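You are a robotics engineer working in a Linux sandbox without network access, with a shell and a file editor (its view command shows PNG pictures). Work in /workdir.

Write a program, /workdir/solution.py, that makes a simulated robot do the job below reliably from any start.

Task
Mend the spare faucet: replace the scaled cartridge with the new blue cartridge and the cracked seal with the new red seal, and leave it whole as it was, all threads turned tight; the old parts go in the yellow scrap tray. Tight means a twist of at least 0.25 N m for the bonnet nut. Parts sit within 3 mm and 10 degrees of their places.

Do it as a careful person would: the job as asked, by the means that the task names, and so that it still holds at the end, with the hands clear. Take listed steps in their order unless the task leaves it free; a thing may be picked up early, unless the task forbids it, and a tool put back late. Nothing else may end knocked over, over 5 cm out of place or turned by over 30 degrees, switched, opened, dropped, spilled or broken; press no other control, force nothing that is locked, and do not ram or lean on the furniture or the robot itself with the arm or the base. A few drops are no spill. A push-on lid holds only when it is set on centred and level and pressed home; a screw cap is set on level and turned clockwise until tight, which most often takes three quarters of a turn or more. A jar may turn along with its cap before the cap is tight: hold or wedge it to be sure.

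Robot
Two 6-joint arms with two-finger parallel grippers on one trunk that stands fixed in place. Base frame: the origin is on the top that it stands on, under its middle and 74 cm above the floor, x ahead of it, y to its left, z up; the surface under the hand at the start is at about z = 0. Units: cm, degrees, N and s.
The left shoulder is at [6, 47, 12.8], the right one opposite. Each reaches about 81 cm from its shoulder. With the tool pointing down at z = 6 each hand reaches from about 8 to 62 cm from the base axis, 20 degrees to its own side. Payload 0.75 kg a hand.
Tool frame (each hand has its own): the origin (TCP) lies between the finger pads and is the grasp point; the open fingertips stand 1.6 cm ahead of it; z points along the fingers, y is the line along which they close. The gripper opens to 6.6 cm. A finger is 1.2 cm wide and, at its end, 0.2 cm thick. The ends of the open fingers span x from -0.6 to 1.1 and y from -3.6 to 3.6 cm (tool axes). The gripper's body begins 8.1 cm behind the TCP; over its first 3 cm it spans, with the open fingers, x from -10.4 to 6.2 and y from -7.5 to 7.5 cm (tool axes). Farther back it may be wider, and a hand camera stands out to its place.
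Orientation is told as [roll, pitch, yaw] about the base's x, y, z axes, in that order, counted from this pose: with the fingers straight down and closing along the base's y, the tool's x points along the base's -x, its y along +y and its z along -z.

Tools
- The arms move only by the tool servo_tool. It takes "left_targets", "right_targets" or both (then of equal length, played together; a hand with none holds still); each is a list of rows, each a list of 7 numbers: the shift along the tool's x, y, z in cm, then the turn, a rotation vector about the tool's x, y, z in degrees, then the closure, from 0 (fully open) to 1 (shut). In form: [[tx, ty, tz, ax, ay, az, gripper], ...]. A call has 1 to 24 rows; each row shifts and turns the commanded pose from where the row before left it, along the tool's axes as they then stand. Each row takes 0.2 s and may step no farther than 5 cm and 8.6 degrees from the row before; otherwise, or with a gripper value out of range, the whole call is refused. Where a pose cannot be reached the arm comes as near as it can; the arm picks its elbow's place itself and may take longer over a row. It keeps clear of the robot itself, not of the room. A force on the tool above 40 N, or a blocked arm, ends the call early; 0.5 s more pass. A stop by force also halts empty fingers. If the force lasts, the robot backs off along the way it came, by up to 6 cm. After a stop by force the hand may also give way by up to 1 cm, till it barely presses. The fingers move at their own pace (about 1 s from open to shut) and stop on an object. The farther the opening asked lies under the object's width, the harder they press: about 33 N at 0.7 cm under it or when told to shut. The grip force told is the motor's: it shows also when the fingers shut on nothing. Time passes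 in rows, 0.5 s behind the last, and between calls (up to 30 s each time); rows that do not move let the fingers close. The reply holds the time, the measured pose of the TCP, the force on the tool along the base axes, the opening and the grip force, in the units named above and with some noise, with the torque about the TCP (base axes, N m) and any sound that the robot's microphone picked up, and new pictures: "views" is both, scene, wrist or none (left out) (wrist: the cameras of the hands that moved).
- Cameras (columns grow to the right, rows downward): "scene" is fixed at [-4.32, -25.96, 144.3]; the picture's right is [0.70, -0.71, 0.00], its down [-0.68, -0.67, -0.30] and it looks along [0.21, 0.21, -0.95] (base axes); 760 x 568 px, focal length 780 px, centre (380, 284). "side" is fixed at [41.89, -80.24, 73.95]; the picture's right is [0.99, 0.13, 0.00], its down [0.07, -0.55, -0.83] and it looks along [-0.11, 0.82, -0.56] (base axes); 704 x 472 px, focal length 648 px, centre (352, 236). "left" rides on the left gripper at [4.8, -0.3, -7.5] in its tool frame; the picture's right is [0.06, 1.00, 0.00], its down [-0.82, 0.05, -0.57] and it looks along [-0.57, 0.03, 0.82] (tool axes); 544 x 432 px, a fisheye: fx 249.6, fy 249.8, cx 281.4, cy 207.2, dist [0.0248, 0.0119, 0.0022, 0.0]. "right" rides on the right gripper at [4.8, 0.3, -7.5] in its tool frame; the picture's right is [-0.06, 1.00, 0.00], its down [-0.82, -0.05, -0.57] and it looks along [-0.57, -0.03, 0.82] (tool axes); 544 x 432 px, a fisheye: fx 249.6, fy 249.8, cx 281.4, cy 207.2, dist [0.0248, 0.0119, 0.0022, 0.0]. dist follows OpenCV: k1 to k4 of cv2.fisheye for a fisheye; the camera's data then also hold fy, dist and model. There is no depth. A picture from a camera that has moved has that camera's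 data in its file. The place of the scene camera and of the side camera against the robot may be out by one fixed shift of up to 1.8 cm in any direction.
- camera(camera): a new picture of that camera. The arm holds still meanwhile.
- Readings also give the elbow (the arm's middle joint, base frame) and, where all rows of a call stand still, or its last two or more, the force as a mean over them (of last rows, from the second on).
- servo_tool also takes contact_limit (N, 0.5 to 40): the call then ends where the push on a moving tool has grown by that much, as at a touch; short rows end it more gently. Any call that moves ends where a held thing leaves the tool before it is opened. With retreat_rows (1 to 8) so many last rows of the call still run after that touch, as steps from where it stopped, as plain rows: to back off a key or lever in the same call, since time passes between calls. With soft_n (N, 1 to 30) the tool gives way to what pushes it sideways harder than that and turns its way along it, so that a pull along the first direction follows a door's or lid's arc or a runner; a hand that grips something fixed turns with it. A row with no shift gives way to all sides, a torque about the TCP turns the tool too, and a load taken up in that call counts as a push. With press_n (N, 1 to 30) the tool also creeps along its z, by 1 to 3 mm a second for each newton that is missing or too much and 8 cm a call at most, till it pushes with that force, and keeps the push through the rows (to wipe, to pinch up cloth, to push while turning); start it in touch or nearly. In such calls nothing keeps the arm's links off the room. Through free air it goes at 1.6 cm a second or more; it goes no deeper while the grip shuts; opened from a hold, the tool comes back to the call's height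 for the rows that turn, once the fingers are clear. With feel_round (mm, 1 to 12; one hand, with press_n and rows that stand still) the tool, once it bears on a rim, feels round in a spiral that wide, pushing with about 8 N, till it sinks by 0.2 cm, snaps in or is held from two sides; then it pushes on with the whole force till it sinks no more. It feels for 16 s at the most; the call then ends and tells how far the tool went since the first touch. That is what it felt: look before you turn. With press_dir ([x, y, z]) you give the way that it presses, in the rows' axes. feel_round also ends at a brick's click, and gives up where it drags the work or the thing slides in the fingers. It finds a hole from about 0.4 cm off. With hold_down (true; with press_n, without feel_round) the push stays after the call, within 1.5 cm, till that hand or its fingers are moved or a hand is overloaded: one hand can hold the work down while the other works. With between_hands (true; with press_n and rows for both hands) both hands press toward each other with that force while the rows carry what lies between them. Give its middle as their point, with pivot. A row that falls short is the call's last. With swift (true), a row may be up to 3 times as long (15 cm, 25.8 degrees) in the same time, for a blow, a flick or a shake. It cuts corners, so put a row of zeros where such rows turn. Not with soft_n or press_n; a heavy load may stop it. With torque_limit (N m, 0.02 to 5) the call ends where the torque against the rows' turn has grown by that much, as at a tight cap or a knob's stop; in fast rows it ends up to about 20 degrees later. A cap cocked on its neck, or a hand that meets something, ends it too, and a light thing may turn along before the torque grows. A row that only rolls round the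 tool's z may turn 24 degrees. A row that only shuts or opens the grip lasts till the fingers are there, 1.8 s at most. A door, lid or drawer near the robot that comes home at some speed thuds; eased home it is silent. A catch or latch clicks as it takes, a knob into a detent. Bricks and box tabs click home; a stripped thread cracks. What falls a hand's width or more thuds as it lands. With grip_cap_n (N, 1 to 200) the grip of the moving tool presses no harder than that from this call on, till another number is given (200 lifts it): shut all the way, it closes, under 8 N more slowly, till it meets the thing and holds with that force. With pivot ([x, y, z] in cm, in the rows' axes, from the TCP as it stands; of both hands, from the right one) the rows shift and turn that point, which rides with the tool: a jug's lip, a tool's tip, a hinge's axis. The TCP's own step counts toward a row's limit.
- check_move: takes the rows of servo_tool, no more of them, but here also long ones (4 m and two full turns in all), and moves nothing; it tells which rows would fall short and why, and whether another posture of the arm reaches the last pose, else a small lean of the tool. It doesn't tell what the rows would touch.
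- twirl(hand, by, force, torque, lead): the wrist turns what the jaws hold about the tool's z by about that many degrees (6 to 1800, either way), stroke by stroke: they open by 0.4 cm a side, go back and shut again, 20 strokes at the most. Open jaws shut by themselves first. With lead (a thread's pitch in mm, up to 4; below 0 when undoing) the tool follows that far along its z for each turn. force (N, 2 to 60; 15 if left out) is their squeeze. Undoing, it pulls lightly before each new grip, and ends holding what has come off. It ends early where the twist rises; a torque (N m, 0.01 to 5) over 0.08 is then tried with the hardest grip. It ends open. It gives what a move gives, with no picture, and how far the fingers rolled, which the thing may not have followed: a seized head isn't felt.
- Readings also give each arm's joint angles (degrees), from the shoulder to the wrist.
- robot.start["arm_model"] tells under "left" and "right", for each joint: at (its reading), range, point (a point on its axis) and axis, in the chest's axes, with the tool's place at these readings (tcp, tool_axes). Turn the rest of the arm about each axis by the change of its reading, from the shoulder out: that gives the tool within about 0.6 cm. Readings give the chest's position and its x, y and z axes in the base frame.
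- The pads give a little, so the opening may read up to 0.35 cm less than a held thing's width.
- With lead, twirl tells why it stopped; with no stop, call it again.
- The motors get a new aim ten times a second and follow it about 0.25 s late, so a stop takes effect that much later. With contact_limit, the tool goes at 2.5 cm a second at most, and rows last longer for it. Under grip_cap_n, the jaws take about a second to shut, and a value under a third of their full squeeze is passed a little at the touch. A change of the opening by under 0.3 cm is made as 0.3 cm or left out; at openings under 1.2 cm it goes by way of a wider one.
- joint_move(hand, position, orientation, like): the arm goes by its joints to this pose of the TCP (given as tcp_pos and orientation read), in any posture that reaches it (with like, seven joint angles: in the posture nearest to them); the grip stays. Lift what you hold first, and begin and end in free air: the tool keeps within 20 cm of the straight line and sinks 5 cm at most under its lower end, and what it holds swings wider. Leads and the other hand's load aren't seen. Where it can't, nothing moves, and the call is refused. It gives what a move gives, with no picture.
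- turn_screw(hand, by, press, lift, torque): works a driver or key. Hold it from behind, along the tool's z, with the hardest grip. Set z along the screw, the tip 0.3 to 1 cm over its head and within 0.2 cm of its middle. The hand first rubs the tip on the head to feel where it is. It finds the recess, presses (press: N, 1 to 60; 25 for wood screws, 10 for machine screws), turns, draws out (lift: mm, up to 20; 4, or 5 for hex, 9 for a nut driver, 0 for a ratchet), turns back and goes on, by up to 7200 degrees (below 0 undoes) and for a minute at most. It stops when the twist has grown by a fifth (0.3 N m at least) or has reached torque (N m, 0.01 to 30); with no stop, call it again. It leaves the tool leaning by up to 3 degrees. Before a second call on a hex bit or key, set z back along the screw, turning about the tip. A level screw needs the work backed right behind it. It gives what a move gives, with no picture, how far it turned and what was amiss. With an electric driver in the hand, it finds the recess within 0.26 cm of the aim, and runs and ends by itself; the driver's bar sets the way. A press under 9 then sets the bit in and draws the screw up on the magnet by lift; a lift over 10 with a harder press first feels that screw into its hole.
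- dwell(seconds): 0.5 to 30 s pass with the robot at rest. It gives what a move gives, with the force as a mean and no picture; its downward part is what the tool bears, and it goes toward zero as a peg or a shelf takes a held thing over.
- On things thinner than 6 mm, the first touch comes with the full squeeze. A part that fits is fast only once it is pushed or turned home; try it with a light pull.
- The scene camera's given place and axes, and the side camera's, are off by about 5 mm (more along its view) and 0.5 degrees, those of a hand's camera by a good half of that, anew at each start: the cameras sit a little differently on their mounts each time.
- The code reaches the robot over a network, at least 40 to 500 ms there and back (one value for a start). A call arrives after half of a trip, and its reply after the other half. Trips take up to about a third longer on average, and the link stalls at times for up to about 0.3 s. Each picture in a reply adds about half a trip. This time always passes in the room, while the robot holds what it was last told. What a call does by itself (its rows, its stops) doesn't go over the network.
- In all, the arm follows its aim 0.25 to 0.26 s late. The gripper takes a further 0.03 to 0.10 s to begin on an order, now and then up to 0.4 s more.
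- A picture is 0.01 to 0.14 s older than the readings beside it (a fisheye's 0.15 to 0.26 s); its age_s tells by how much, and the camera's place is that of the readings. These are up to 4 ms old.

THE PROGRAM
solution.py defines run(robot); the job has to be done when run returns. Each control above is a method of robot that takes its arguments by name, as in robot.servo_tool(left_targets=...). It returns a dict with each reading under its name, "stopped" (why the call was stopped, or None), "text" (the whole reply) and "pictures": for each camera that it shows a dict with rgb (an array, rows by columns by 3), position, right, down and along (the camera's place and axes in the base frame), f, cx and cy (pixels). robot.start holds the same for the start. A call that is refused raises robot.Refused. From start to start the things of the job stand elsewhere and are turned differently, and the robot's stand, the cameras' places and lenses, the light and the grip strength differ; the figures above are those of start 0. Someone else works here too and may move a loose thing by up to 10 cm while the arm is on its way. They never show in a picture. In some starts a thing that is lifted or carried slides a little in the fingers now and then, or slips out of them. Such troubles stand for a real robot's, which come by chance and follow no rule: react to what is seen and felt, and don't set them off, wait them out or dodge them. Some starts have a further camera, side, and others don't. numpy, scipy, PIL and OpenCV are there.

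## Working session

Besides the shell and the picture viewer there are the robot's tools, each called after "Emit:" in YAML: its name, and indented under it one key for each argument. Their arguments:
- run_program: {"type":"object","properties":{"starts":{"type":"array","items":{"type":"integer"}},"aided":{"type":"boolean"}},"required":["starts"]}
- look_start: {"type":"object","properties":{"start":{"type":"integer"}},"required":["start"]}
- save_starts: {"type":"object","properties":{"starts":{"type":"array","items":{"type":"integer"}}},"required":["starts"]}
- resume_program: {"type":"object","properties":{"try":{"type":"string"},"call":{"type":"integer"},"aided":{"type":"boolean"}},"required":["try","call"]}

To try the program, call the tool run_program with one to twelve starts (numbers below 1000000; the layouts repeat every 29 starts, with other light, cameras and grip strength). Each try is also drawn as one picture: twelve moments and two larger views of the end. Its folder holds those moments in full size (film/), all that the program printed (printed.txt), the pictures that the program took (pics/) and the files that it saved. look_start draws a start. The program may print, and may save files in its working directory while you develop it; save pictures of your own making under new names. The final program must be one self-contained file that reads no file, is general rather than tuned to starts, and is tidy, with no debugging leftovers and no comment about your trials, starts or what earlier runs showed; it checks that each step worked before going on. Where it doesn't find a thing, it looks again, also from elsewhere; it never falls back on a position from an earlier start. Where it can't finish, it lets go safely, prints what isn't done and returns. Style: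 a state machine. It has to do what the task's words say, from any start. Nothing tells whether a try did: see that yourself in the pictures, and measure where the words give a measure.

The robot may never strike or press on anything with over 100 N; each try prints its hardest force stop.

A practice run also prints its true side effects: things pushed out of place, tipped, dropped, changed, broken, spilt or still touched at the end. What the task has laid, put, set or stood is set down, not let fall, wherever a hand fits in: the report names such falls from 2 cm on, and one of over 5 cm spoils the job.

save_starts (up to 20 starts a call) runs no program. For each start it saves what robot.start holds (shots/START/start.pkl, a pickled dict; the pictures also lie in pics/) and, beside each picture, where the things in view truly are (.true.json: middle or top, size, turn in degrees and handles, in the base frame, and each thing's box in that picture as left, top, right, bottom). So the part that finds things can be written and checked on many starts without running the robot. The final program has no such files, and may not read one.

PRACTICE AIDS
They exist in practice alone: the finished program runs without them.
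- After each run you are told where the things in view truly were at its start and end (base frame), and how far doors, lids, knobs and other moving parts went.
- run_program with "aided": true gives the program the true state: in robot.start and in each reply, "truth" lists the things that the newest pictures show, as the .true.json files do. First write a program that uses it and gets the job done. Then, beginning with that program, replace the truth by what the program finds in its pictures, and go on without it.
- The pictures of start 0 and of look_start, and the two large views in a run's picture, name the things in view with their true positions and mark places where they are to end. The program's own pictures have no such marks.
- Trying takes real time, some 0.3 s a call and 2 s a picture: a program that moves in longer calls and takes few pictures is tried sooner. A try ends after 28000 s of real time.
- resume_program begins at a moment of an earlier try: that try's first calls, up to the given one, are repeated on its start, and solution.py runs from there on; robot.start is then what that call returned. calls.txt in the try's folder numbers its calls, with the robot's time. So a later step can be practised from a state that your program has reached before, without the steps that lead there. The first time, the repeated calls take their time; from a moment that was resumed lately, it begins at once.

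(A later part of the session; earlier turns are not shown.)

```bash
cd /workdir; cat src/d_arm.py
```

```text
# ---------------------------------------------------------------- one arm

SHOULDER, WRIST = 1, 4
FINGERTIPS = grid([-0.2, 0.9], [-4.0, 4.0], [1.6])
HAND_CORNERS = vec([0.5, -6.0, -0.9], [0.5, 6.0, -0.9], [6.4, 0, -7.0], [-10.4, 0, -8.1])
HAND_BODY = grid([-10.4, 6.2], [-7.5, 7.5], [-8.1, -20])


def falls_short(text):
    return any(float(cm) > 1.0 or float(turn) > 3 for cm, turn in re.findall(r"short by ([\d.]+) cm and ([\d.]+) deg", text))


class Arm:
    """Moves one hand in the work frame. It keeps an estimate of how the true pose differs from
    the one read (an offset for each joint and one for the shoulder), renewed by the pictures."""
    FRICTION = np.radians([0.15, 0.7, 0.35, 0.22, 0.2, 0.3])
    PLAY = np.radians([0.2, 0.3, 0.3, 0.7, 0.7, 1.2])
    INWARD = 75  # how far the shoulder may swing toward the trunk

    def __init__(self, robot, side, frame, bench):
        self.robot, self.side, self.frame, self.bench = robot, side, frame, bench
        self.kin = Kinematics(robot.start, side)
        self.sign = 1 if side == "left" else -1
        self.easy = self.kin.limits + np.radians([4, -4])
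        self.easy[0, 1], self.easy[2, 0], self.easy[4, 0] = np.radians([self.INWARD + 1, 15, 5])
        self.error = np.zeros(9)
        self.doubt = np.diag(np.r_[np.radians([1.0, 0.7, 0.7, 2.5, 2.5, 2.5]), 2.0, 2.0, 0.5] ** 2)
        self.strain = np.zeros(6)
        self.closure, self.held, self.held_width, self.heard = 0.0, None, 0.0, ""
        self.mounts = []
        self._read(robot.start)
        self.seen_at = self.q

    def _read(self, reply):
        self.reply = reply
        rough = np.radians(reply[self.side + "_joint angles"])[Kinematics.JOINTS]
        self.q = self.kin.inverse(read_pose(reply, self.side), rough)[0]
        self.width = reply[self.side + "_width"]

    def pose(self, q=None):
        return self.frame.inverse() @ self.kin.forward((self.q if q is None else q) + self.error[:6])[0].plus(self.error[6:])

    def jacobian(self):
        J = self.kin.forward(self.q + self.error[:6])[1]
        return np.vstack([self.frame.R.T @ J[:3], self.frame.R.T @ J[3:]])

    def solve(self, pose, near):
        q, miss = self.kin.inverse((self.frame @ pose).plus(-self.error[6:]), near + self.error[:6])
        return q - self.error[:6], miss

    def shoulder(self):
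        return self.frame.local(self.kin.points[1] + self.error[6:])

    def outward(self, p):
        """The heading from the shoulder to a point."""
        return bearing(p - self.shoulder())

    def rolled(self):
        """The wrist's roll, counted anticlockwise from above."""
        return self.sign * np.degrees(self.q[5])

    def twist(self, pose):
        """About how far the wrist is rolled in a pose."""
        return wrap(pose.yaw - self.outward(pose.back(20).p))

    def posture(self, pose):
        """Joint angles for a pose, with the elbow up and the wrist bent down, and by how much they miss it."""
        q = self.kin.home.copy()
        q[0] = self.kin.axes[0, 2] * np.radians(self.outward(pose.back(20).p) + self.frame.yaw)
        q[5] = self.sign * np.radians(self.twist(pose))
        return self.solve(pose, q)

    def reaches(self, pose, spare=4):
        """Tells whether the arm takes the pose with so many degrees to spare in each joint."""
        q, miss = self.posture(pose)
        return miss < 0.05 and np.degrees(np.minimum(q - self.easy[:, 0], self.easy[:, 1] - q).min()) > spare

    def eased(self, pose):
        """The pose, leaned outward if the arm needs that to reach it."""
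        across = rot_z(self.outward(pose.p)) @ vec(0, -1, 0)
        leaned = (Pose(pose.p, rot(np.radians(lean) * across) @ pose.R) for lean in (0, 7, 14, 22, 30))
        return next(filter(self.reaches, leaned), pose)

    def may_pass(self, poses):
        """Tells whether the joints can follow through these poses and the robot lets them."""
        try:
            self.path(poses, 4.0)
        except Trouble:
            return False
        last, q, rows = self.kin.forward(self.q)[0], self.q, []
        for pose in poses:
            q = self.solve(pose, q)[0]
            step = last.inverse() @ self.kin.forward(q)[0]
            rows.append([float(v) for v in (*step.p, *np.degrees(rot_vector(step.R)), self.closure)])
            last = last @ step
        text = self.robot.check_move(**{self.side + "_targets": rows})["text"]
        NCALL[0] += 1; dbg("  check", poses[-1].p, text[:300])  # DEV
        return not falls_short(text)

    # ---- moving

    def send(self, rows, **options):
        """One call of the servo; tells whether it ran to its end."""
        rows = [[float(v) for v in row] for row in rows]
        self._read(self.robot.servo_tool(**{self.side + "_targets": rows}, **options))
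        logged(self, rows, options)  # DEV
        self.heard += " ".join(line for line in self.reply["text"].splitlines() if line.startswith("heard"))
        part, stopped = self.held, self.reply["stopped"] or ""
        if part and (self.width < 0.6 * self.held_width or "left the tool" in stopped):
            part.pose, part.where, self.held = self.pose() @ part.pose, None, None
            raise Trouble("the %s slipped from the hand" % part.name)
        return not stopped and not falls_short(self.reply["text"])

    def still(self, count):
        return [[0] * 6 + [self.closure]] * count

    def path(self, poses, step):
        """Joint angles along straight lines through the poses, one set for each row."""
        last, q, joints = self.pose(), self.q, []
        for pose in poses:
            change = pose.change_from(last)
            count = int(np.ceil(max(np.linalg.norm(change[:3]) / step, np.degrees(np.linalg.norm(change[3:])) / 7.5, 1)))
            for t in np.arange(1, count + 1) / count:
                q, miss = self.solve(last.changed(t * change), q)
                joints.append(q)
            beyond = np.abs(q - self.kin.limits.mean(1)) > np.ptp(self.kin.limits, axis=1) / 2
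            if miss > 1.0 or beyond.any() or q[0] > max(np.radians(self.INWARD), self.q[0] + 0.01):
                raise Trouble("the %s hand does not reach %s" % (self.side, np.round(pose.p, 1)))
            last = pose
        return joints

    def follow(self, joints, look=False, touching=False, insist=False, **options):
        """Runs through joint angles, aiming past each by what the joint's friction holds back. What it falls short
        by counts as strain, which the next move undoes; with `insist`, a joint that stuck keeps some of it."""
        start, last, lead, rows = self.q, self.q, np.zeros(6), []
        aim = self.kin.forward(self.q + self.strain)[0]
        for q in joints:
            moving, way = np.abs(q - last) > np.radians(0.04), np.sign(q - last)
            push = np.clip(insist * way * self.strain, self.FRICTION, 2 * self.FRICTION)
            lead, last = np.where(moving, way * push, lead), np.where(moving, q, last)
            step = aim.inverse() @ self.kin.forward(last + lead)[0]
            turn, aim = rot_vector(step.R), aim @ step
            parts = int(max(np.linalg.norm(step.p) / 4.95, np.degrees(np.linalg.norm(turn)) / 8.55)) + 1
            rows += [[*step.p @ rot(turn * k / parts) / parts, *np.degrees(turn / parts), self.closure] for k in range(parts)]
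        rows += self.still(2 * look)
        self.strain = np.zeros(6)
        for k in range(0, len(rows), 24):
            if not self.send(rows[k:k + 24], **options, **({"views": "wrist"} if look and k + 24 >= len(rows) else {})):
                return False
        strain, sagged = last + lead - self.q, (np.abs(self.q - start) > np.radians(2.5)) & (not touching)
        self.strain = np.where(sagged, np.clip(strain, -self.FRICTION, self.FRICTION), strain)
        return True

    def relax(self):
        """Takes the strain off the joints, which creep under it."""
        if np.any(np.abs(self.strain) > 0.4 * self.FRICTION):
            self.follow([self.q])

    def move(self, *poses, step=4.0, look=False):
        """Goes through the poses; with `look` it returns a view from the last one."""
        for _ in range(2):
            if self.follow(self.path(poses, step), look):
                return self.look(self.reply["pictures"][self.side]) if look else None
            if "left the tool" not in (self.reply["stopped"] or ""):
                break
        raise Trouble("the %s hand was held up on its way" % self.side)

    def route(self, goal):
        """Poses that lead up over all that stands in the way, across with the joints turning evenly, and down."""
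        now, things = self.pose(), self.bench.obstacles()
        load = np.vstack([FINGERTIPS, HAND_CORNERS] + ([self.held.pose.place(self.held.points)] if self.held else []))
        way = np.vstack([np.linspace(now.p, goal.p, 8)] + [self.pose(q).p for q in np.linspace(self.q, self.posture(goal)[0], 12)])
        top = things[level_length(things[:, None] - way).min(1) < 13, 2].max(initial=6) + 0.8

        def lifted(pose):
            height = top - (load @ pose.R[2]).min()
            return self.eased(pose.at_height(height)) if height > pose.p[2] + 0.2 else pose

        first, last = lifted(now), lifted(goal)
        start, end = self.solve(first, self.q)[0], self.posture(last)[0]
        count = int((np.degrees(np.abs(end - start)) / [20, 30, 30, 40, 40, 60]).max()) + 1
        across = [lifted(self.pose(q)) for q in np.linspace(start, end, count + 1)[1:-1]]
        return [first] * (first is not now) + across + [last] * (last is not goal) + [goal]

    def travel(self, goal, look=False):
        return self.move(*self.route(goal), look=look)

    def rest(self):
        """Withdraws to the arm's own side."""
        now = self.frame @ self.pose()
        if now.p[1] * self.sign < 38 or now.p[2] < 22:
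            self.travel(self.frame.inverse() @ Pose(vec(24, 42 * self.sign, 26), attitude(0)))

    def settle(self, pose, tolerance=0.07, depth=0.15, tries=4):
        """Corrects the pose by small steps, sparing the shoulder, which sticks most."""
        scale = vec(tolerance, tolerance, depth, *np.radians([1.0, 1.0, 1.2]))
        for k in range(tries):
            miss, J = pose.change_from(self.pose()) / scale, self.jacobian() / scale[:, None]
            dbg("  settle", miss[:3] * scale[:3], np.degrees(miss[3:] * scale[3:]))  # DEV
            if np.abs(miss).max() <= 1:
                break
            step = np.linalg.lstsq(J * (np.arange(6) != SHOULDER), miss, rcond=None)[0]
            if np.abs(J @ step - miss).max() > 0.6:
                step = np.linalg.solve(J, miss)
            if not self.follow([self.q + step], insist=k > 0):
                raise Trouble("the %s hand was held up" % self.side)
        self.relax()
        dbg("  settled", pose.p - self.pose().p)  # DEV

    def swing(self, joint, distance, way=UP, **options):
        """Goes a distance along `way` by one joint alone. At the faucet's height the shoulder takes the hand
        straight up or down; the wrist, which is the finest, takes a leaning hand inward as it sinks."""
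        step = np.eye(6)[joint] * distance / (way @ self.jacobian()[:3, joint])
        self.follow([self.q + t * step for t in np.linspace(0, 1, 2 + int(abs(distance) / 0.35))[1:]], **options)

    def lower(self, z):
        """Sinks to a height by short swings of the shoulder."""
        for k in range(7):
            above = self.pose().p[2] - z
            dbg("  lower", self.pose().p, "%.2f" % above)  # DEV
            if above < 0.1:
                break
            self.swing(SHOULDER, -min(above - 0.03, 0.3), insist=k > 0)
        self.relax()

    def sink(self, pose, stride=0.9):
        """Goes down to the pose in short stages, or till something holds the hand up; returns how far it stays above."""
        for _ in range(14):
            before = self.pose().p[2]
            stage = max(pose.p[2], before - stride)
            if before - stage < 0.08:
                break
            self.follow(self.path([pose.at_height(stage)], 0.35), touching=True, contact_limit=22)
            dbg("  sink", pose.at_height(stage).p - self.pose().p)  # DEV
            if before - self.pose().p[2] < 0.4 * (before - stage):
                break
        self.relax()
        return self.pose().p[2] - pose.p[2]

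    def press(self, force, **options):
        self.send(self.still(7), press_n=force, press_dir=[float(v) for v in -UP @ self.pose().R], **options)
        self.strain = np.zeros(6)

    def grip(self, width, **options):
        self.closure = float(np.clip(1 - width / FULL_OPEN, 0, 1))
        self.send(self.still(1), **options)
        return self.width

    def roll(self, angle, rows=1, look=False, **options):
        """Rolls the wrist to an angle; tells whether it got there."""
        turn = self.rolled() - angle
        rows = max(rows, int(abs(turn) / 23.9) + 1)
        shown = {"views": "wrist"} if look else {}
        return self.send([[0, 0, 0, 0, 0, turn / rows, self.closure]] * rows + self.still(2 * look), **options, **shown)

    # ---- seeing

    def look(self, picture=None):
        """A view posed in the work frame, whose landmarks have renewed the arm's error and the faucet's place."""
        if picture is None:
            self.relax()
            reply = self.robot.camera(camera=self.side)
            logged_picture(self, reply)  # DEV
            picture = reply["pictures"][self.side]
        view = View(picture)
        given = read_pose(self.reply, self.side).inverse() @ view.pose
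        if self.held is None and len(self.mounts) < 7 and self.width > 3:
            position, quality = fit_mount(view.posed(given), self.width)
            self.mounts += [position] * int(quality > 0.3 or not self.mounts)
            self.mount = Pose(np.median(self.mounts, 0), given.R)
            dbg("  mount", self.side, position, round(quality, 2), self.width)  # DEV
        view.mask_hand(self.mount, self.width)
        travel = np.abs(self.q - self.seen_at)
        drift = np.r_[0.6 * np.minimum(travel, self.PLAY) + np.radians(0.03), [0.01 + 0.05 * travel[:3].max()] * 3]
        self.doubt, self.seen_at = self.doubt + np.diag(drift ** 2), self.q
        view.pose = self.pose() @ self.mount
        view.marks = self._use_landmarks(view) if view.pose.p[2] > 14 else np.zeros(3)
        view.pose = self.pose() @ self.mount
        logged_look(self, view, picture)  # DEV
        return view

    def _use_landmarks(self, view):
        J, hand = self.jacobian(), self.pose()
        A = np.block([[J[:3] + np.cross(J[3:].T, view.pose.p - hand.p).T, self.frame.R.T], [J[3:], np.zeros((3, 3))]])
        spread = A @ self.doubt @ A.T
        cover = self.bench.loose_bulk() + (self.held.bulk(hand) if self.held else Solid())
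        camera, faucet, told, marks = fit_landmarks(view, spread, self.bench.faucet, cover)
        change = camera.change_from(view.pose)
        surprise = change @ np.linalg.solve(spread + np.diag(np.r_[[0.1] * 3, np.radians([0.3] * 3)] ** 2), change)
        dbg("  marks", self.side, marks, "change", change[:3], np.degrees(change[3:]), "surprise %.1f" % surprise)  # DEV
        if marks.sum() < 30:
            return np.zeros(3)
        if surprise > 25:
            self.doubt = self.doubt + np.diag(np.r_[self.PLAY, 0.1, 0.1, 0.1] ** 2)
            return np.zeros(3)
        self.error = self.error + self.doubt @ A.T @ np.linalg.solve(spread, change)
        self.doubt = np.linalg.inv(np.linalg.inv(self.doubt) + A.T @ told @ A)
        if marks[1:].sum() > 20:
            self.bench.faucet = faucet
        return marks
```

```bash
cd /workdir; cat src/f_hand.py
```

```text
# ---------------------------------------------------------------- handling the parts

def clearance(tool, opening, things):
    """How far the points stay from the hand, taken as boxes (x from, x to, half width, z from, z to),
    and how far its body stays from the board and from the leaflet that leans behind that."""
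    half = opening / 2
    x0, x1, wide, z0, z1 = vec([-0.5, 1.0, half + 0.8, 0.6, 1.6], [-0.8, 1.2, half + 1.8, -0.9, 0.6],
                               [-1.5, 1.8, half + 3.0, -2.8, -0.9], [-2.5, 2.5, half + 4.2, -8.1, -2.8],
                               [2.5, 6.4, 2.2, -8.1, -7.0], [-10.4, 6.2, 7.5, -18.0, -8.1]).T
    x, y, z = tool.local(things[level_length(things - tool.p) < 16]).T[..., None]
    gaps = np.maximum([np.maximum(x0 - x, x - x1), np.abs(y) - wide, np.maximum(z0 - z, z - z1)], 0)
    floor, wall = tool.place(HAND_CORNERS)[:, 2] - BOARD[4], BOARD[1] + 3 - tool.place(HAND_BODY) @ vec(1, 0, -0.35)
    return min(np.sqrt((gaps ** 2).sum(0).min(initial=99)), floor.min(), wall.min())


class Hand(Arm):
    """An arm that finds, takes, sets down and fits parts."""

    def lean(self):
        """How far the tool has to lean to reach over the faucet."""
        return float(np.clip(20 + 1.8 * (level_length(self.bench.faucet.p - self.shoulder()) - 55), 20, 36))

    def facing(self):
        return self.outward(self.bench.faucet.p) - self.bench.faucet.yaw

    def hover(self, tool):
        return next((tool.back(distance) for distance in (8.5, 6.5) if self.reaches(tool.back(distance))), tool.back(4.5))

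    def choose(self, options, opening, but=None, merits=None, spare=4):
        """Each option is a list of tool poses. Returns the index of the one with the most room and the least twist
        among those that the arm can reach, or None."""
        things = self.bench.obstacles(but)
        rooms = np.array([min(clearance(tool, opening, things) for tool in tools) for tools in options])
        twists = np.array([max(abs(self.twist(tool)) for tool in tools) for tools in options])
        ranks = np.minimum(rooms, 1.5) - 0.005 * twists + (0 if merits is None else np.array(merits))
        refusals = 0
        for k in np.argsort(-ranks):
            tools = options[k]
            if rooms[k] > 0.1 and refusals < 12 and all(self.reaches(tool.back(up), spare) for tool in tools for up in (0, 5)):
                if self.may_pass(self.route(tools[0].back(5)) + tools[:1]):
                    dbg("  chose", k, "of", len(options), "room %.1f twist %.0f" % (rooms[k], twists[k]))  # DEV
                    return k
                refusals += 1
        return None

    # ---- looking

    def overlook(self, p, distance, turn=0):
        """A view down onto a place."""
        tools = [Pose(vec(p[0], p[1], 2), attitude(self.outward(p) + turn + swing, lean)).back(distance + more)
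                 for more in (0, 5, 10) for lean in (10, 25, 40) for swing in (0, -30, 30, -60, 60)]
        k = self.choose([[tool] for tool in tools], FULL_OPEN + 3, merits=-0.1 * np.arange(len(tools)))
        if k is None:
            raise Trouble("the %s hand gets no view of %s" % (self.side, np.round(p[:2])))
        return self.travel(tools[k], look=True)

    def over_faucet(self):
        """A view of the faucet from close above."""
        tool = self.bench.axis() @ Pose(UP * 16, attitude(self.facing(), self.lean()))
        view = self.travel(tool.back(4), look=True)
        self.renew(view)
        return view

    def renew(self, view):
        """Sights the held part and the faucet."""
        if self.held and not self.bench.sight_held(view, self):
            raise Trouble("the %s is not seen in the hand" % self.held.name)
        if not self.bench.sight_faucet(view, self.held.bulk(self.pose()) if self.held else Solid()):
            raise Trouble("the faucet is not seen where it was")

    def find(self, part):
        """Looks for a part where it was last, then round about from two sides, then over this hand's side of the bench."""
        bench, last = self.bench, [part.pose.place(part.middle)] if part.pose else []
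        note("find " + part.name, self)  # DEV
        self.closure = 0.0
        if last and level_length(last[0] - bench.faucet.p) < 7:
            view = self.over_faucet()
            if part.solid is SEAL:
                foot, share = part.seat, bench.sight_seal(view, part)
            else:
                foot, share = bench.gauge(view, part, part.seat, bench.top(), slack=3.0)
            if share > 0.33:
                part.where, part.pose = "faucet", upright(z=foot)
                return
        if last and self.confirm(part, last[0]):
            return
        areas = [vec(x, y * self.sign, 0) for x, y in ((0, 18), (-14, 20), (-4, 34), (-14, 0), (8, 0), (0, -16))]
        for centre, turn in [(p, turn) for p in last for turn in (-40, 40)] + [(p, 0) for p in areas]:
            view = self.overlook(centre, 22, turn)
            leads = bench.tinted_spots([view], part) if part.new else []
            if any(self.confirm(part, lead) for lead in leads):
                return
            pose, share = bench.search(view, part, centre, 12)
            if share > 0.3 and self.confirm(part, pose.place(part.middle)):
                return
        raise Trouble("the %s is not to be found" % part.name)

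    def confirm(self, part, p):
        pose, share = self.bench.search(self.overlook(p, 9 + part.height), part, p, 3)
        if share > 0.45:
            part.where, part.pose = "loose", pose
        return share > 0.45

    def find_tray(self):
        tray = self.bench.tray
        for centre, turn in [(tray.pose.p, turn) for turn in (0, 50) if tray.pose] + [(vec(x, 20, 0), 0) for x in (6, -6)]:
            if self.bench.search_tray(self.overlook(centre, 19, turn)):
                return
        raise Trouble("the tray is not to be found")

    def find_lug(self, part):
        """Looks at a standing cartridge from two sides till its lug stands out, and turns the part's pose to it."""
        votes = {}
        for yaw in (0, 90):
            tools = [part.pose @ part.grasp(yaw + heading, lean).back(distance)
                     for distance in (3.5, 6) for lean in (25, 15) for heading in (90, 270)]
            k = self.choose([[tool] for tool in tools], part.opening, part, -0.3 * np.arange(len(tools)))
            if k is not None:
                self.closure = 1 - part.opening / FULL_OPEN
                view = self.travel(tools[k], look=True)
                self.sight(view, part)
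                vote = self.bench.sight_lug(view, part.pose @ upright(yaw=yaw))
                votes[yaw + 180 * (vote < 0)] = abs(vote)
                if abs(vote) > 0.35:
                    break
        part.pose = part.pose @ upright(yaw=max(votes, key=votes.get, default=0))

    def sight(self, view, part):
        """Renews the place of a part that the hand is making for."""
        if part.where == "faucet":
            self.renew(view)
        elif not self.bench.sight_loose(view, part):
            part.where = None
            raise Trouble("the %s is not where it was" % part.name)

    # ---- taking and setting down

    def off_ground(self, tool):
        """The pose, raised as far as it takes to keep the fingertips out of the ground."""
        tips = tool.place(FINGERTIPS * [1, 0, 1])
        return tool.plus(max(self.bench.ground(tips[0]) - tips[:, 2].min(), 0) * UP)

    def choose_grasp(self, part, grasps):
        """The best of the grasps for a loose part, or None."""
        tools = [self.off_ground(part.pose @ grasp) for grasp in grasps]
        k = self.choose([[tool] for tool in tools], part.opening, part)
        return None if k is None else part.pose.inverse() @ tools[k]

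    def approach(self, part, grasp):
        """Brings the open hand to a grasp, sighting the part twice on the way."""
        self.closure = 1 - part.opening / FULL_OPEN
        self.sight(self.travel(self.hover(self.bench.pose_of(part) @ grasp), look=True), part)
        self.sight(self.move((self.bench.pose_of(part) @ grasp).back(2.8), look=True), part)
        self.move(self.bench.pose_of(part) @ grasp, step=1.0)
        self.settle(self.bench.pose_of(part) @ grasp, 0.12)

    def seize(self, part, grasp, least, most):
        """Shuts the hand, which then holds the part if the width is within these bounds. Returns the width."""
        pose, nominal = self.bench.pose_of(part), grasp.inverse()
        shift = self.pose().local(pose.p) - nominal.p
        width = self.grip(0, grip_cap_n=part.squeeze)
        note("seized " + part.name, self)  # DEV
        if least < width < most:
            part.where, part.pose = "hand", nominal.plus(shift * [1, 0, 1])
            part.up, part.detour, part.wanted, part.fell = pose.R[2], False, [], True
            self.held, self.held_width = part, width
        else:
            self.grip(part.opening)
        return width

    def take(self, part, grasp):
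        if grasp is None:
            part.where = None
            raise Trouble("the %s hand cannot get at the %s" % (self.side, part.name))
        width = part.grip()[1]
        try:
            self.approach(part, grasp)
            self.seize(part, grasp, width - 0.6, width + 0.4)
        finally:
            if part.where == "loose":
                part.where = None
        if self.held is None:
            part.where, part.pose = None, self.bench.pose_of(part)
            self.move(self.pose().back(4))
            raise Trouble("the %s was missed" % part.name)

    def peel(self, seal, cartridge):
        """Lifts a seal off the cartridge, which is just as wide. The leaning fingers feel their way down, so that
        their lowest corners pinch the seal alone; a short lift shows whether the cartridge stays."""
        bench, R = self.bench, attitude(self.facing(), max(self.lean(), 30))
        stood = seal.pose

        def grasp(height):
            return Pose(rot_z(self.facing()) @ vec(0.1, 0, height) - R @ TIP, R)

        def reach(height):
            tool = bench.axis() @ stood @ grasp(height)
            self.grip(3.7)
            self.settle(tool, 0.17, 0.14)
            self.swing(WRIST, tool.p[2] - self.pose().p[2])
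            self.relax()
            note("reached %.2f: %s" % (height, self.pose().p - tool.p), self)  # DEV
            return height + self.pose().p[2] - tool.p[2]

        self.approach(seal, grasp(0.7))
        self.renew(self.look())
        for height in np.arange(0.6, -0.7, -0.12):
            top = reach(height)
            if self.grip(2.3, grip_cap_n=seal.squeeze) > 2.55:
                break
        for depth in vec(0.18, 0.06, -0.06) + 0.08 * seal.fell:
            self.seize(seal, grasp(reach(top - depth)), 2.55, 3.2)
            if self.held is None:
                break
            start = self.pose().p[2]
            self.swing(SHOULDER, 1.8)
            view = self.look()
            bench.sight_held(view, self)
            foot, share = bench.gauge(view, cartridge, cartridge.seat, cartridge.seat + 1.8, seal.bulk(self.pose()))
            if foot - cartridge.seat < 0.5 * (self.pose().p[2] - start) or share < 0.2:
                return self.pull_off()
            self.lower(start + 0.1)
            self.release("faucet")
            seal.pose = stood
        seal.where, seal.pose = None, bench.pose_of(seal)
        raise Trouble("the %s does not come off alone" % seal.name)

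    def carried(self):
        return self.pose() @ self.held.pose

    def raise_by(self, height, step=0.7):
        view = self.move(self.pose().plus(height * UP), step=step, look=True)
        self.bench.sight_held(view, self)
        return view

    def pull_off(self):
        """Draws the held part straight up off the faucet."""
        self.raise_by(self.bench.top() + 1.0 - self.carried().p[2])
        note("pulled off", self)  # DEV

    def release(self, where):
        """Opens the hand; the part stays on the faucet or loose."""
        part, pose, self.held = self.held, self.carried(), None
        part.where, part.pose = where, upright(z=self.bench.axis().local(pose.p)[2]) if where == "faucet" else pose
        self.grip(part.opening)

    def choose_place(self, spots, up, grasps):
        """The best pose for the held part on one of the spots at which all these grasps can be made, or None."""
        part, bench = self.held, self.bench
        stance, things = part.stance(up), cKDTree(bench.obstacles()[:, :2])
        others = np.array([bench.faucet.p] + [other.pose.p for other in bench.at("loose")])
        places, merits = [], []
        for p in spots:
            for swing in range(-150, 151, 30):
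                place = upright(*p, self.outward(p) + swing - (stance @ grasps[-1]).yaw) @ stance
                points = place.place(part.points)
                room = things.query(points[:, :2])[0].min()
                on_table = not inside(BOARD, points, -0.6).any()
                if room > 0.6 and (bench.in_tray(points).all() if bench.in_tray(p) else on_table or inside(BOARD, points, 0.3).all()):
                    places.append(place)
                    apart, far = level_length(others - p).min(), level_length(p - self.shoulder())
                    merits.append(0.5 * min(room, 2.0) + 0.04 * min(apart, 12) - 0.05 * max(far - 44, 0) - 2 * on_table)
        options = [[self.off_ground(place @ grasp) for grasp in grasps] for place in places]
        k = self.choose(options, part.opening, merits=merits, spare=10) if places else None
        return None if k is None else places[k]

    def put(self, spots):
        """Sets the held part down on the best of the spots."""
        part, bench = self.held, self.bench
        grasp = part.pose.inverse()
        plans = [(part.up, [grasp, wanted]) for wanted in part.wanted] + [(part.up, [grasp]), (self.carried().R[2], [grasp])]
        place = next(filter(None, (self.choose_place(spots, *plan) for plan in plans)), None)
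        if place is None:
            raise Trouble("there is no room to set the %s down" % part.name)
        view = self.travel(self.eased((place @ grasp).plus(7 * UP)), look=True)
        bench.sight_held(view, self)
        if bench.in_tray(place.p):
            place = bench.tray.pose.inverse() @ place
            if not bench.sight_loose(view, bench.tray):
                raise Trouble("the tray is not where it was")
            place = bench.tray.pose @ place
        bench.snags.append(place.place(part.middle))
        tool = self.off_ground(place @ part.pose.inverse())
        self.move(tool.plus(0.9 * UP), step=2.0)
        self.settle(tool.plus(0.9 * UP), 0.25, 0.4, tries=2)
        part.fell = False
        if self.sink(tool.plus(-0.4 * UP), 0.65) > 1.1:
            part.fell = True
            raise Trouble("the %s does not come down on its spot" % part.name)
        note("down " + part.name, self)  # DEV
        bench.snags.pop()
        self.release("loose")
        part.pose = place.plus((part.pose.p - place.p) * [1, 1, 0])
        if not bench.sight_loose(self.move(self.pose().back(5), step=2.0, look=True), part, 0.3):
            part.where = None

    # ---- fitting

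    def fitting(self, foot, outward=0.0):
        """The tool's pose that holds the part upright over the faucet's axis, with its foot at this height."""
        held = self.held.pose.inverse()
        if not -5 < np.degrees(np.arctan2(-held.R[2, 0], -held.R[2, 2])) < 48:
            raise Trouble("the %s has turned in the fingers" % self.held.name)
        place = rot_z(self.facing()) @ vec(outward, 0, foot)
        return self.bench.axis() @ upright(*place, 0 if self.held.symmetry else self.facing() - held.yaw) @ held

    def foot(self):
        """The height of the held part's foot on the faucet, by a new view."""
        self.renew(self.look())
        return self.bench.axis().local(self.carried().p)[2]

    def centre(self, foot, outward, tolerance):
        for _ in range(3):
            goal = self.fitting(foot, outward)
            miss = (goal @ self.held.pose).p - self.carried().p
            dbg("  centre", foot, -miss)  # DEV
            if level_length(miss) < tolerance and abs(miss[2]) < 0.15 + 1.5 * tolerance:
                break
            self.settle(goal, 0.6 * tolerance, 0.1 + tolerance, tries=3)
            self.renew(self.look())

    def come_over(self, outward=0.0):
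        """Brings the held part in over the faucet, and down to just above where it has to enter."""
        entry, clear = self.held.entry, self.bench.top() + 1.2
        self.renew(self.travel(self.fitting(clear + 0.3, -4), look=True))
        self.settle(self.fitting(clear + 0.1, -4), 0.6, 0.4, tries=2)
        for foot in np.linspace(clear, entry + 1.1, 1 + int((clear - entry + 1.8) / 3.3)):
            self.renew(self.move(self.fitting(foot), step=1.2, look=True))
            self.centre(foot, 0.0, 0.2)
        self.centre(entry + 0.45, outward, 0.08)

    def fit(self):
        """Lowers the held part onto the faucet till it has gone in, and lets it go there."""
        part = self.held
        self.come_over()
        self.swing(SHOULDER, -1.25, touching=True, contact_limit=22)
        note("nodded " + part.name, self)  # DEV
        self.sink(self.fitting(part.sunk - 0.9))
        note("sunk " + part.name, self)  # DEV
        for options in (dict(force=8), dict(force=12, feel_round=4), None):
            if self.foot() < part.sunk:
                self.press(6)
                return self.release("faucet")
            if options:
                self.press(**options)
                note("pressed %s" % options, self)  # DEV
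        raise Trouble("the %s does not go onto the faucet" % part.name)

    def slip_over(self):
        """Works the held seal over the cartridge's collar: its far side dips in first, and drawn inward it
        lets the near side follow."""
        seal = self.held
        self.come_over(0.2)
        lift = self.fitting(0).p[2]
        self.lower(lift + seal.entry - 0.15)
        note("hooked", self)  # DEV
        self.swing(WRIST, -0.42, rot_z(self.facing())[:, 0])
        note("drawn", self)  # DEV
        self.lower(lift + seal.sunk)
        note("lowered", self)  # DEV
        self.release("faucet")

    def tamp(self, part, opening, force):
        """Presses a part home from above with the fingertips. They give way outward under the load,
        the less so the more upright they are."""
        spot = rot_z(self.facing()) @ vec(-0.007 * force, 0, part.pose.p[2] + part.height)

        def touching(lean, height):
            R = attitude(self.facing(), lean)
            return self.bench.axis() @ Pose(spot + height * UP - R @ TIP, R)

        lean = next((lean for lean in range(0, 36, 4) if self.reaches(touching(lean, 1.5), 6)), 36)
        self.renew(self.move(self.pose().at_height(touching(lean, 1.5).p[2]), touching(lean, 1.2), step=1.5, look=True))
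        self.grip(opening, grip_cap_n=200)
        self.settle(touching(lean, 0.6), 0.12, 0.35)
        self.swing(SHOULDER, touching(lean, -0.2).p[2] - self.pose().p[2], contact_limit=22)
        self.press(force)
        note("tamped %s %d" % (part.name, force), self)  # DEV
        self.move(self.eased(self.pose().plus((1.5 + force / 12) * UP)), step=0.7)
        note("unloaded", self)  # DEV
        self.closure = 0.0

    def proud(self, part):
        """Backs off, and returns how far a part on the faucet stands above its seat."""
        foot, share = self.bench.gauge(self.over_faucet(), part, part.seat, part.sunk + 0.6)
        if share < 0.27:
            part.where, part.pose = None, self.bench.pose_of(part)
            raise Trouble("the %s is not seen on the faucet" % part.name)
        part.pose = upright(z=foot)
        return foot - part.seat

    # ---- turning the nut

    def above_nut(self):
        """Poses from which the hand comes down round the nut, straightening as it goes."""
        return [self.bench.axis() @ Pose(UP * z, attitude(self.facing(), lean)) for z, lean in ((18.5, 15), (15.0, 4), (12.6, 0))]

    def enter_nut(self):
        self.closure = 1 - self.bench.nut.opening / FULL_OPEN
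        self.renew(self.travel(self.above_nut()[0], look=True))
        self.move(*self.above_nut()[1:], step=1.5)

    def leave_nut(self):
        self.grip(self.bench.nut.opening)
        self.roll(0)
        self.move(*self.above_nut()[1::-1], step=1.5)

    def regrip_nut(self, angle):
        """Opens, rolls the wrist to the angle, centres it and grips anew; returns the height of the nut's foot."""
        nut = self.bench.nut
        if self.closure > 0.99:
            self.grip(nut.opening)
        if not self.roll(angle, look=True):
            raise Trouble("the hand does not roll freely round the nut")
        view = self.look(self.reply["pictures"][self.side])
        self.renew(view)
        foot, share = self.bench.gauge(view, nut, nut.pose.p[2], nut.pose.p[2])
        if share > 0.3:
            nut.pose = upright(z=foot)
        self.settle(Pose(self.above_nut()[2].p, attitude(self.pose().yaw)), 0.1, 0.3, tries=2)
        if abs(self.grip(0, grip_cap_n=200) + 0.1 - nut.width) > 0.5:
            raise Trouble("the nut is not between the fingers")
        note("regripped", self)  # DEV
        return nut.pose.p[2]
```

```bash
cd /workdir; cat src/g_job.py
```

```text
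# ---------------------------------------------------------------- the job as a state machine

class Job:
    """Each state is a method that returns the next one's name, or raises Trouble and is entered again."""
    STEPS = {"survey": "find the faucet", "lever_off": "take the lever off", "dome_off": "take the dome off",
             "undo_nut": "undo the bonnet nut", "nut_off": "take the nut off", "scrap_seal": "scrap the cracked seal",
             "scrap_cartridge": "scrap the scaled cartridge", "fit_cartridge": "fit the new cartridge",
             "fit_seal": "fit the new seal", "nut_on": "put the nut on", "tighten_nut": "tighten the nut",
             "dome_on": "put the dome on", "lever_on": "put the lever on", "check": "check the work"}
    HANDY = (15, 0, -15, 30, -30)  # leans by which a part may be taken just to move it

    def __init__(self, robot):
        self.robot, self.bench, self.hands, self.visits = robot, Bench(), {}, Counter()

    def use(self, side=None):
        """The hand on that side, or else the one nearer to the faucet; the other one withdraws."""
        left, right = (level_length(self.bench.faucet.p - self.hands[s].shoulder()) for s in ("left", "right"))
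        side = side or ("right" if right < left - 4 else "left")
        self.hands["right" if side == "left" else "left"].rest()
        return self.hands[side]

    def survey(self):
        bench, pictures = self.bench, self.robot.start["pictures"]
        if self.visits["survey"] > 1:
            pictures = {name: self.robot.camera(camera=name)["pictures"][name] for name in pictures}
        fixed = [View(pictures[name]) for name in ("scene", "side") if name in pictures]
        frame, quality = find_board(fixed[0])
        if quality < 0.5 and len(fixed) > 1:
            frame, quality = find_board(fixed[1])
        dbg("board", frame.p, frame.yaw, quality)  # DEV
        self.hands = self.hands or {side: Hand(self.robot, side, frame, bench) for side in ("left", "right")}
        if quality < 0.4:
            for hand in self.hands.values():
                hand.frame = upright(30)
                hand.rest()
            raise Trouble("the board with the faucet is not to be found")
        views = [view.posed(frame.inverse() @ view.pose) for view in fixed]
        for side, hand in self.hands.items():
            hand.frame = frame
            views.append(hand.look(pictures[side]))
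        bench.search_tray(views[-2]) or bench.search_tray(views[0])
        for part in (bench.cartridge, bench.seal):
            part.pose = next((upright(*p) for p in bench.tinted_spots(views, part)), None)
        hand = self.use()
        if hand.side == "left":
            hand.find_tray()
        else:
            hand.find(bench.cartridge)
        return "lever_off"

    # ---- taking it apart

    def park(self, hand, part, heading):
        """Takes a part off the faucet and stands it on the board."""
        if part.where is None:
            hand.find(part)
        if part.where == "faucet":
            hand.take(part, part.grasp(heading, hand.lean()))
            hand.pull_off()
        if part.where == "hand":
            hand.put(self.bench.side_spots(hand.sign))

    def lever_off(self):
        self.park(self.use(), self.bench.lever, 0)
        return "dome_off"

    def dome_off(self):
        hand = self.use()
        self.park(hand, self.bench.dome, hand.facing())
        return "undo_nut"

    def undo_nut(self):
        hand = self.use()
        hand.enter_nut()
        try:
            for _ in range(6 if self.visits["nut_off"] == 0 else 2):
                hand.regrip_nut(-165)
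                hand.roll(165)
        finally:
            hand.leave_nut()
        return "nut_off"

    def nut_off(self):
        hand, nut = self.use(), self.bench.nut
        if nut.where == "faucet":
            hand.take(nut, nut.grasp(hand.facing(), hand.lean()))
            tool, before = hand.pose(), hand.carried().p[2]
            hand.raise_by(1.1, step=0.25)
            if hand.carried().p[2] < before + 0.4:
                hand.sink(tool)
                hand.release("faucet")
                return "undo_nut"
            hand.pull_off()
        self.park(hand, nut, hand.facing())
        return "scrap_seal"

    def scrap(self, hand, part):
        """Sees to it that a part which is off the faucet ends in the tray. One that fell there is set down anew."""
        if part.where is None:
            hand.find(part)
        if part.where == "loose" and (part.fell or not self.bench.scrapped(part)):
            grasp, part.fell = hand.choose_grasp(part, part.level_grasps(self.HANDY)), False
            if grasp or not self.bench.scrapped(part):
                hand.take(part, grasp)
                hand.raise_by(3.0)
        if part.where == "hand":
            hand.find_tray()
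            hand.put(self.bench.tray_spots())
        if part.where is None:
            hand.find(part)
        if not self.bench.scrapped(part):
            raise Trouble("the %s is not seen in the tray" % part.name)

    def scrap_seal(self):
        hand, part = self.use("left"), self.bench.old_seal
        if part.where is None:
            hand.find(part)
        if part.where == "faucet":
            hand.peel(part, self.bench.old_cartridge)
        self.scrap(hand, part)
        return "scrap_cartridge"

    def scrap_cartridge(self):
        hand, part = self.use("left"), self.bench.old_cartridge
        if part.where is None:
            hand.find(part)
        if part.where == "faucet":
            hand.take(part, part.grasp(-90, hand.lean()))
            hand.pull_off()
        self.scrap(hand, part)
        return "fit_cartridge"

    # ---- building it up

    def fetch(self, hand, part, grasps):
        """Lifts a loose part by one of the grasps, which count on it standing. Till one of them can be made, it is
        set down anew: turned up by a quarter if it has fallen over, or else where the hand gets at it.
        So is one that has twice failed to go on."""
        if part.where == "hand" and not part.detour:
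            part.misfits += 1
            part.detour, part.wanted = part.misfits % 2 == 0, grasps[::len(grasps) // 6 + 1]
        for _ in range(6):
            if part.where == "hand" and part.detour:
                hand.put(self.bench.side_spots(hand.sign))
                if part.solid is CARTRIDGE and not part.wanted:
                    part.where = None
            if part.where is None:
                hand.find(part)
            if part.where != "loose":
                return
            fallen = part.pose.tilt > 45
            if part.solid is CARTRIDGE and not fallen:
                hand.find_lug(part)
            wanted = part.righting_grasps() if fallen else grasps
            grasp = hand.choose_grasp(part, wanted)
            if grasp is None:
                hand.take(part, hand.choose_grasp(part, part.level_grasps(self.HANDY)))
                part.detour, part.wanted = True, wanted[::len(wanted) // 6 + 1]
            else:
                hand.take(part, grasp)
                if fallen:
                    part.detour, part.up = True, unit(part.up * (part.up @ grasp.R[:, 2]) - grasp.R[:, 2])
            hand.raise_by(3.0)
        raise Trouble("the %s cannot be got into the hand as it is needed" % part.name)

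    def refit(self, hand, part, grasps):
        """Brings a part onto the faucet and lets it go there."""
        self.fetch(hand, part, grasps)
        if part.where == "faucet" and part.pose.p[2] > part.sunk:
            hand.take(part, part.grasp(grasps[0].yaw if part.symmetry else hand.facing(), hand.lean()))
            hand.pull_off()
        if part.where == "hand":
            hand.fit()

    def any_heading(self, hand, part):
        return [part.grasp(heading, hand.lean()) for heading in range(0, 360, 15)]

    def fit_cartridge(self):
        hand, part = self.use("right"), self.bench.cartridge
        self.refit(hand, part, [part.grasp(90, hand.lean())])
        if 0.25 < hand.proud(part) < 1.0:
            hand.tamp(part, 0, 15)
            hand.proud(part)
        if part.pose.p[2] > part.seat + 0.25:
            raise Trouble("the new cartridge is not home")
        part.pose = upright(z=part.seat)
        return "fit_seal"

    def fit_seal(self):
        hand, bench, part = self.use("right"), self.bench, self.bench.seal
        self.fetch(hand, part, self.any_heading(hand, part))
        if part.where == "hand":
            hand.slip_over()
        part.pose = upright(z=part.seat)
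        if not bench.sight_seal(hand.over_faucet(), part):
            part.where, part.pose = None, bench.pose_of(part)
            raise Trouble("the new seal is not seen round the cartridge")
        return "nut_on"

    def nut_on(self):
        hand = self.use()
        self.refit(hand, self.bench.nut, self.any_heading(hand, self.bench.nut))
        return "tighten_nut"

    def tighten_nut(self):
        hand, nut = self.use(), self.bench.nut
        hand.enter_nut()
        try:
            for stroke in range(16):
                foot = hand.regrip_nut(105)
                if stroke % 4 == 3 and foot > nut.seat + 0.55:
                    hand.press(8)
                if hand.roll(-105, rows=24, torque_limit=0.3):
                    continue
                note("stop", hand)  # DEV
                if foot > nut.seat + 0.35:
                    hand.roll(165)
                    continue
                hand.regrip_nut(0)
                if not hand.roll(-16, rows=11, torque_limit=0.33):
                    note("tight", hand)  # DEV
                    nut.pose = upright(z=nut.seat)
                    return "dome_on"
                note("not tight", hand)  # DEV
        finally:
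            hand.leave_nut()
        raise Trouble("the nut does not get tight")

    def snap_on(self, hand, part, grasps, opening):
        """Fits a part and presses it till it snaps."""
        if part.where != "faucet":
            hand.heard = ""
        self.refit(hand, part, grasps)
        for force in (28, 30, 30, None):
            proud = hand.proud(part)
            if proud < 0.25 and ("snap" in hand.heard or force is None):
                part.pose = upright(z=part.seat)
                return
            if force is None or part.seat + proud > part.sunk:
                raise Trouble("the %s does not snap home" % part.name)
            hand.tamp(part, opening, force)

    def dome_on(self):
        hand = self.use()
        self.snap_on(hand, self.bench.dome, self.any_heading(hand, self.bench.dome), 2.9)
        return "lever_on"

    def lever_on(self):
        hand = self.use()
        self.snap_on(hand, self.bench.lever, [self.bench.lever.grasp(0, hand.lean())], 1.3)
        return "check"

    def check(self):
        hand, bench = self.use("left"), self.bench
        for part in (bench.old_seal, bench.old_cartridge):
            if part.where == "loose":
                view = hand.overlook(part.pose.p, 14)
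                if not bench.sight_loose(view, part):
                    part.where = None
                if not bench.sight_loose(view, bench.tray):
                    hand.find_tray()
            self.scrap(hand, part)
        hand.rest()
        return "done"

    # ---- after trouble

    def recover(self):
        for hand in self.hands.values():
            if hand.held is None and hand.closure > 0.99:
                hand.grip(min(max(hand.width, hand.held_width) + 1.4, FULL_OPEN))
        if self.bench.lost:
            hand = next((hand for hand in self.hands.values() if hand.held), None) or self.use()
            self.bench.search_faucet(hand.overlook(self.bench.faucet.p, 28))

    def give_up(self, state):
        """Sets down what the hands hold, on a free spot or else right below, and withdraws them."""
        for hand in self.hands.values():
            for step in (lambda: hand.held and hand.put(self.bench.side_spots(hand.sign)),
                         lambda: hand.held and hand.sink(hand.pose().at_height(2), 2.5),
                         lambda: hand.held and hand.release("loose"), hand.rest):
                try:
                    step()
                except (Trouble, self.robot.Refused) as trouble:
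                    print("while letting go:", trouble)
        names = list(self.STEPS)
        print("Not done:", "; ".join(self.STEPS[name] for name in names[names.index(state):]))


def run(robot):
    job, state = Job(robot), "survey"
    while state != "done":
        job.visits[state] += 1
        if job.visits[state] > 7:
            return job.give_up(state)
        try:
            entered(job, state)  # DEV
            job.recover()
            state = getattr(job, state)()
        except (Trouble, robot.Refused) as trouble:
            print("%s: %s" % (job.STEPS[state], trouble))
            dbg("TROUBLE", state, trouble)  # DEV
    print("The faucet is mended.")
```

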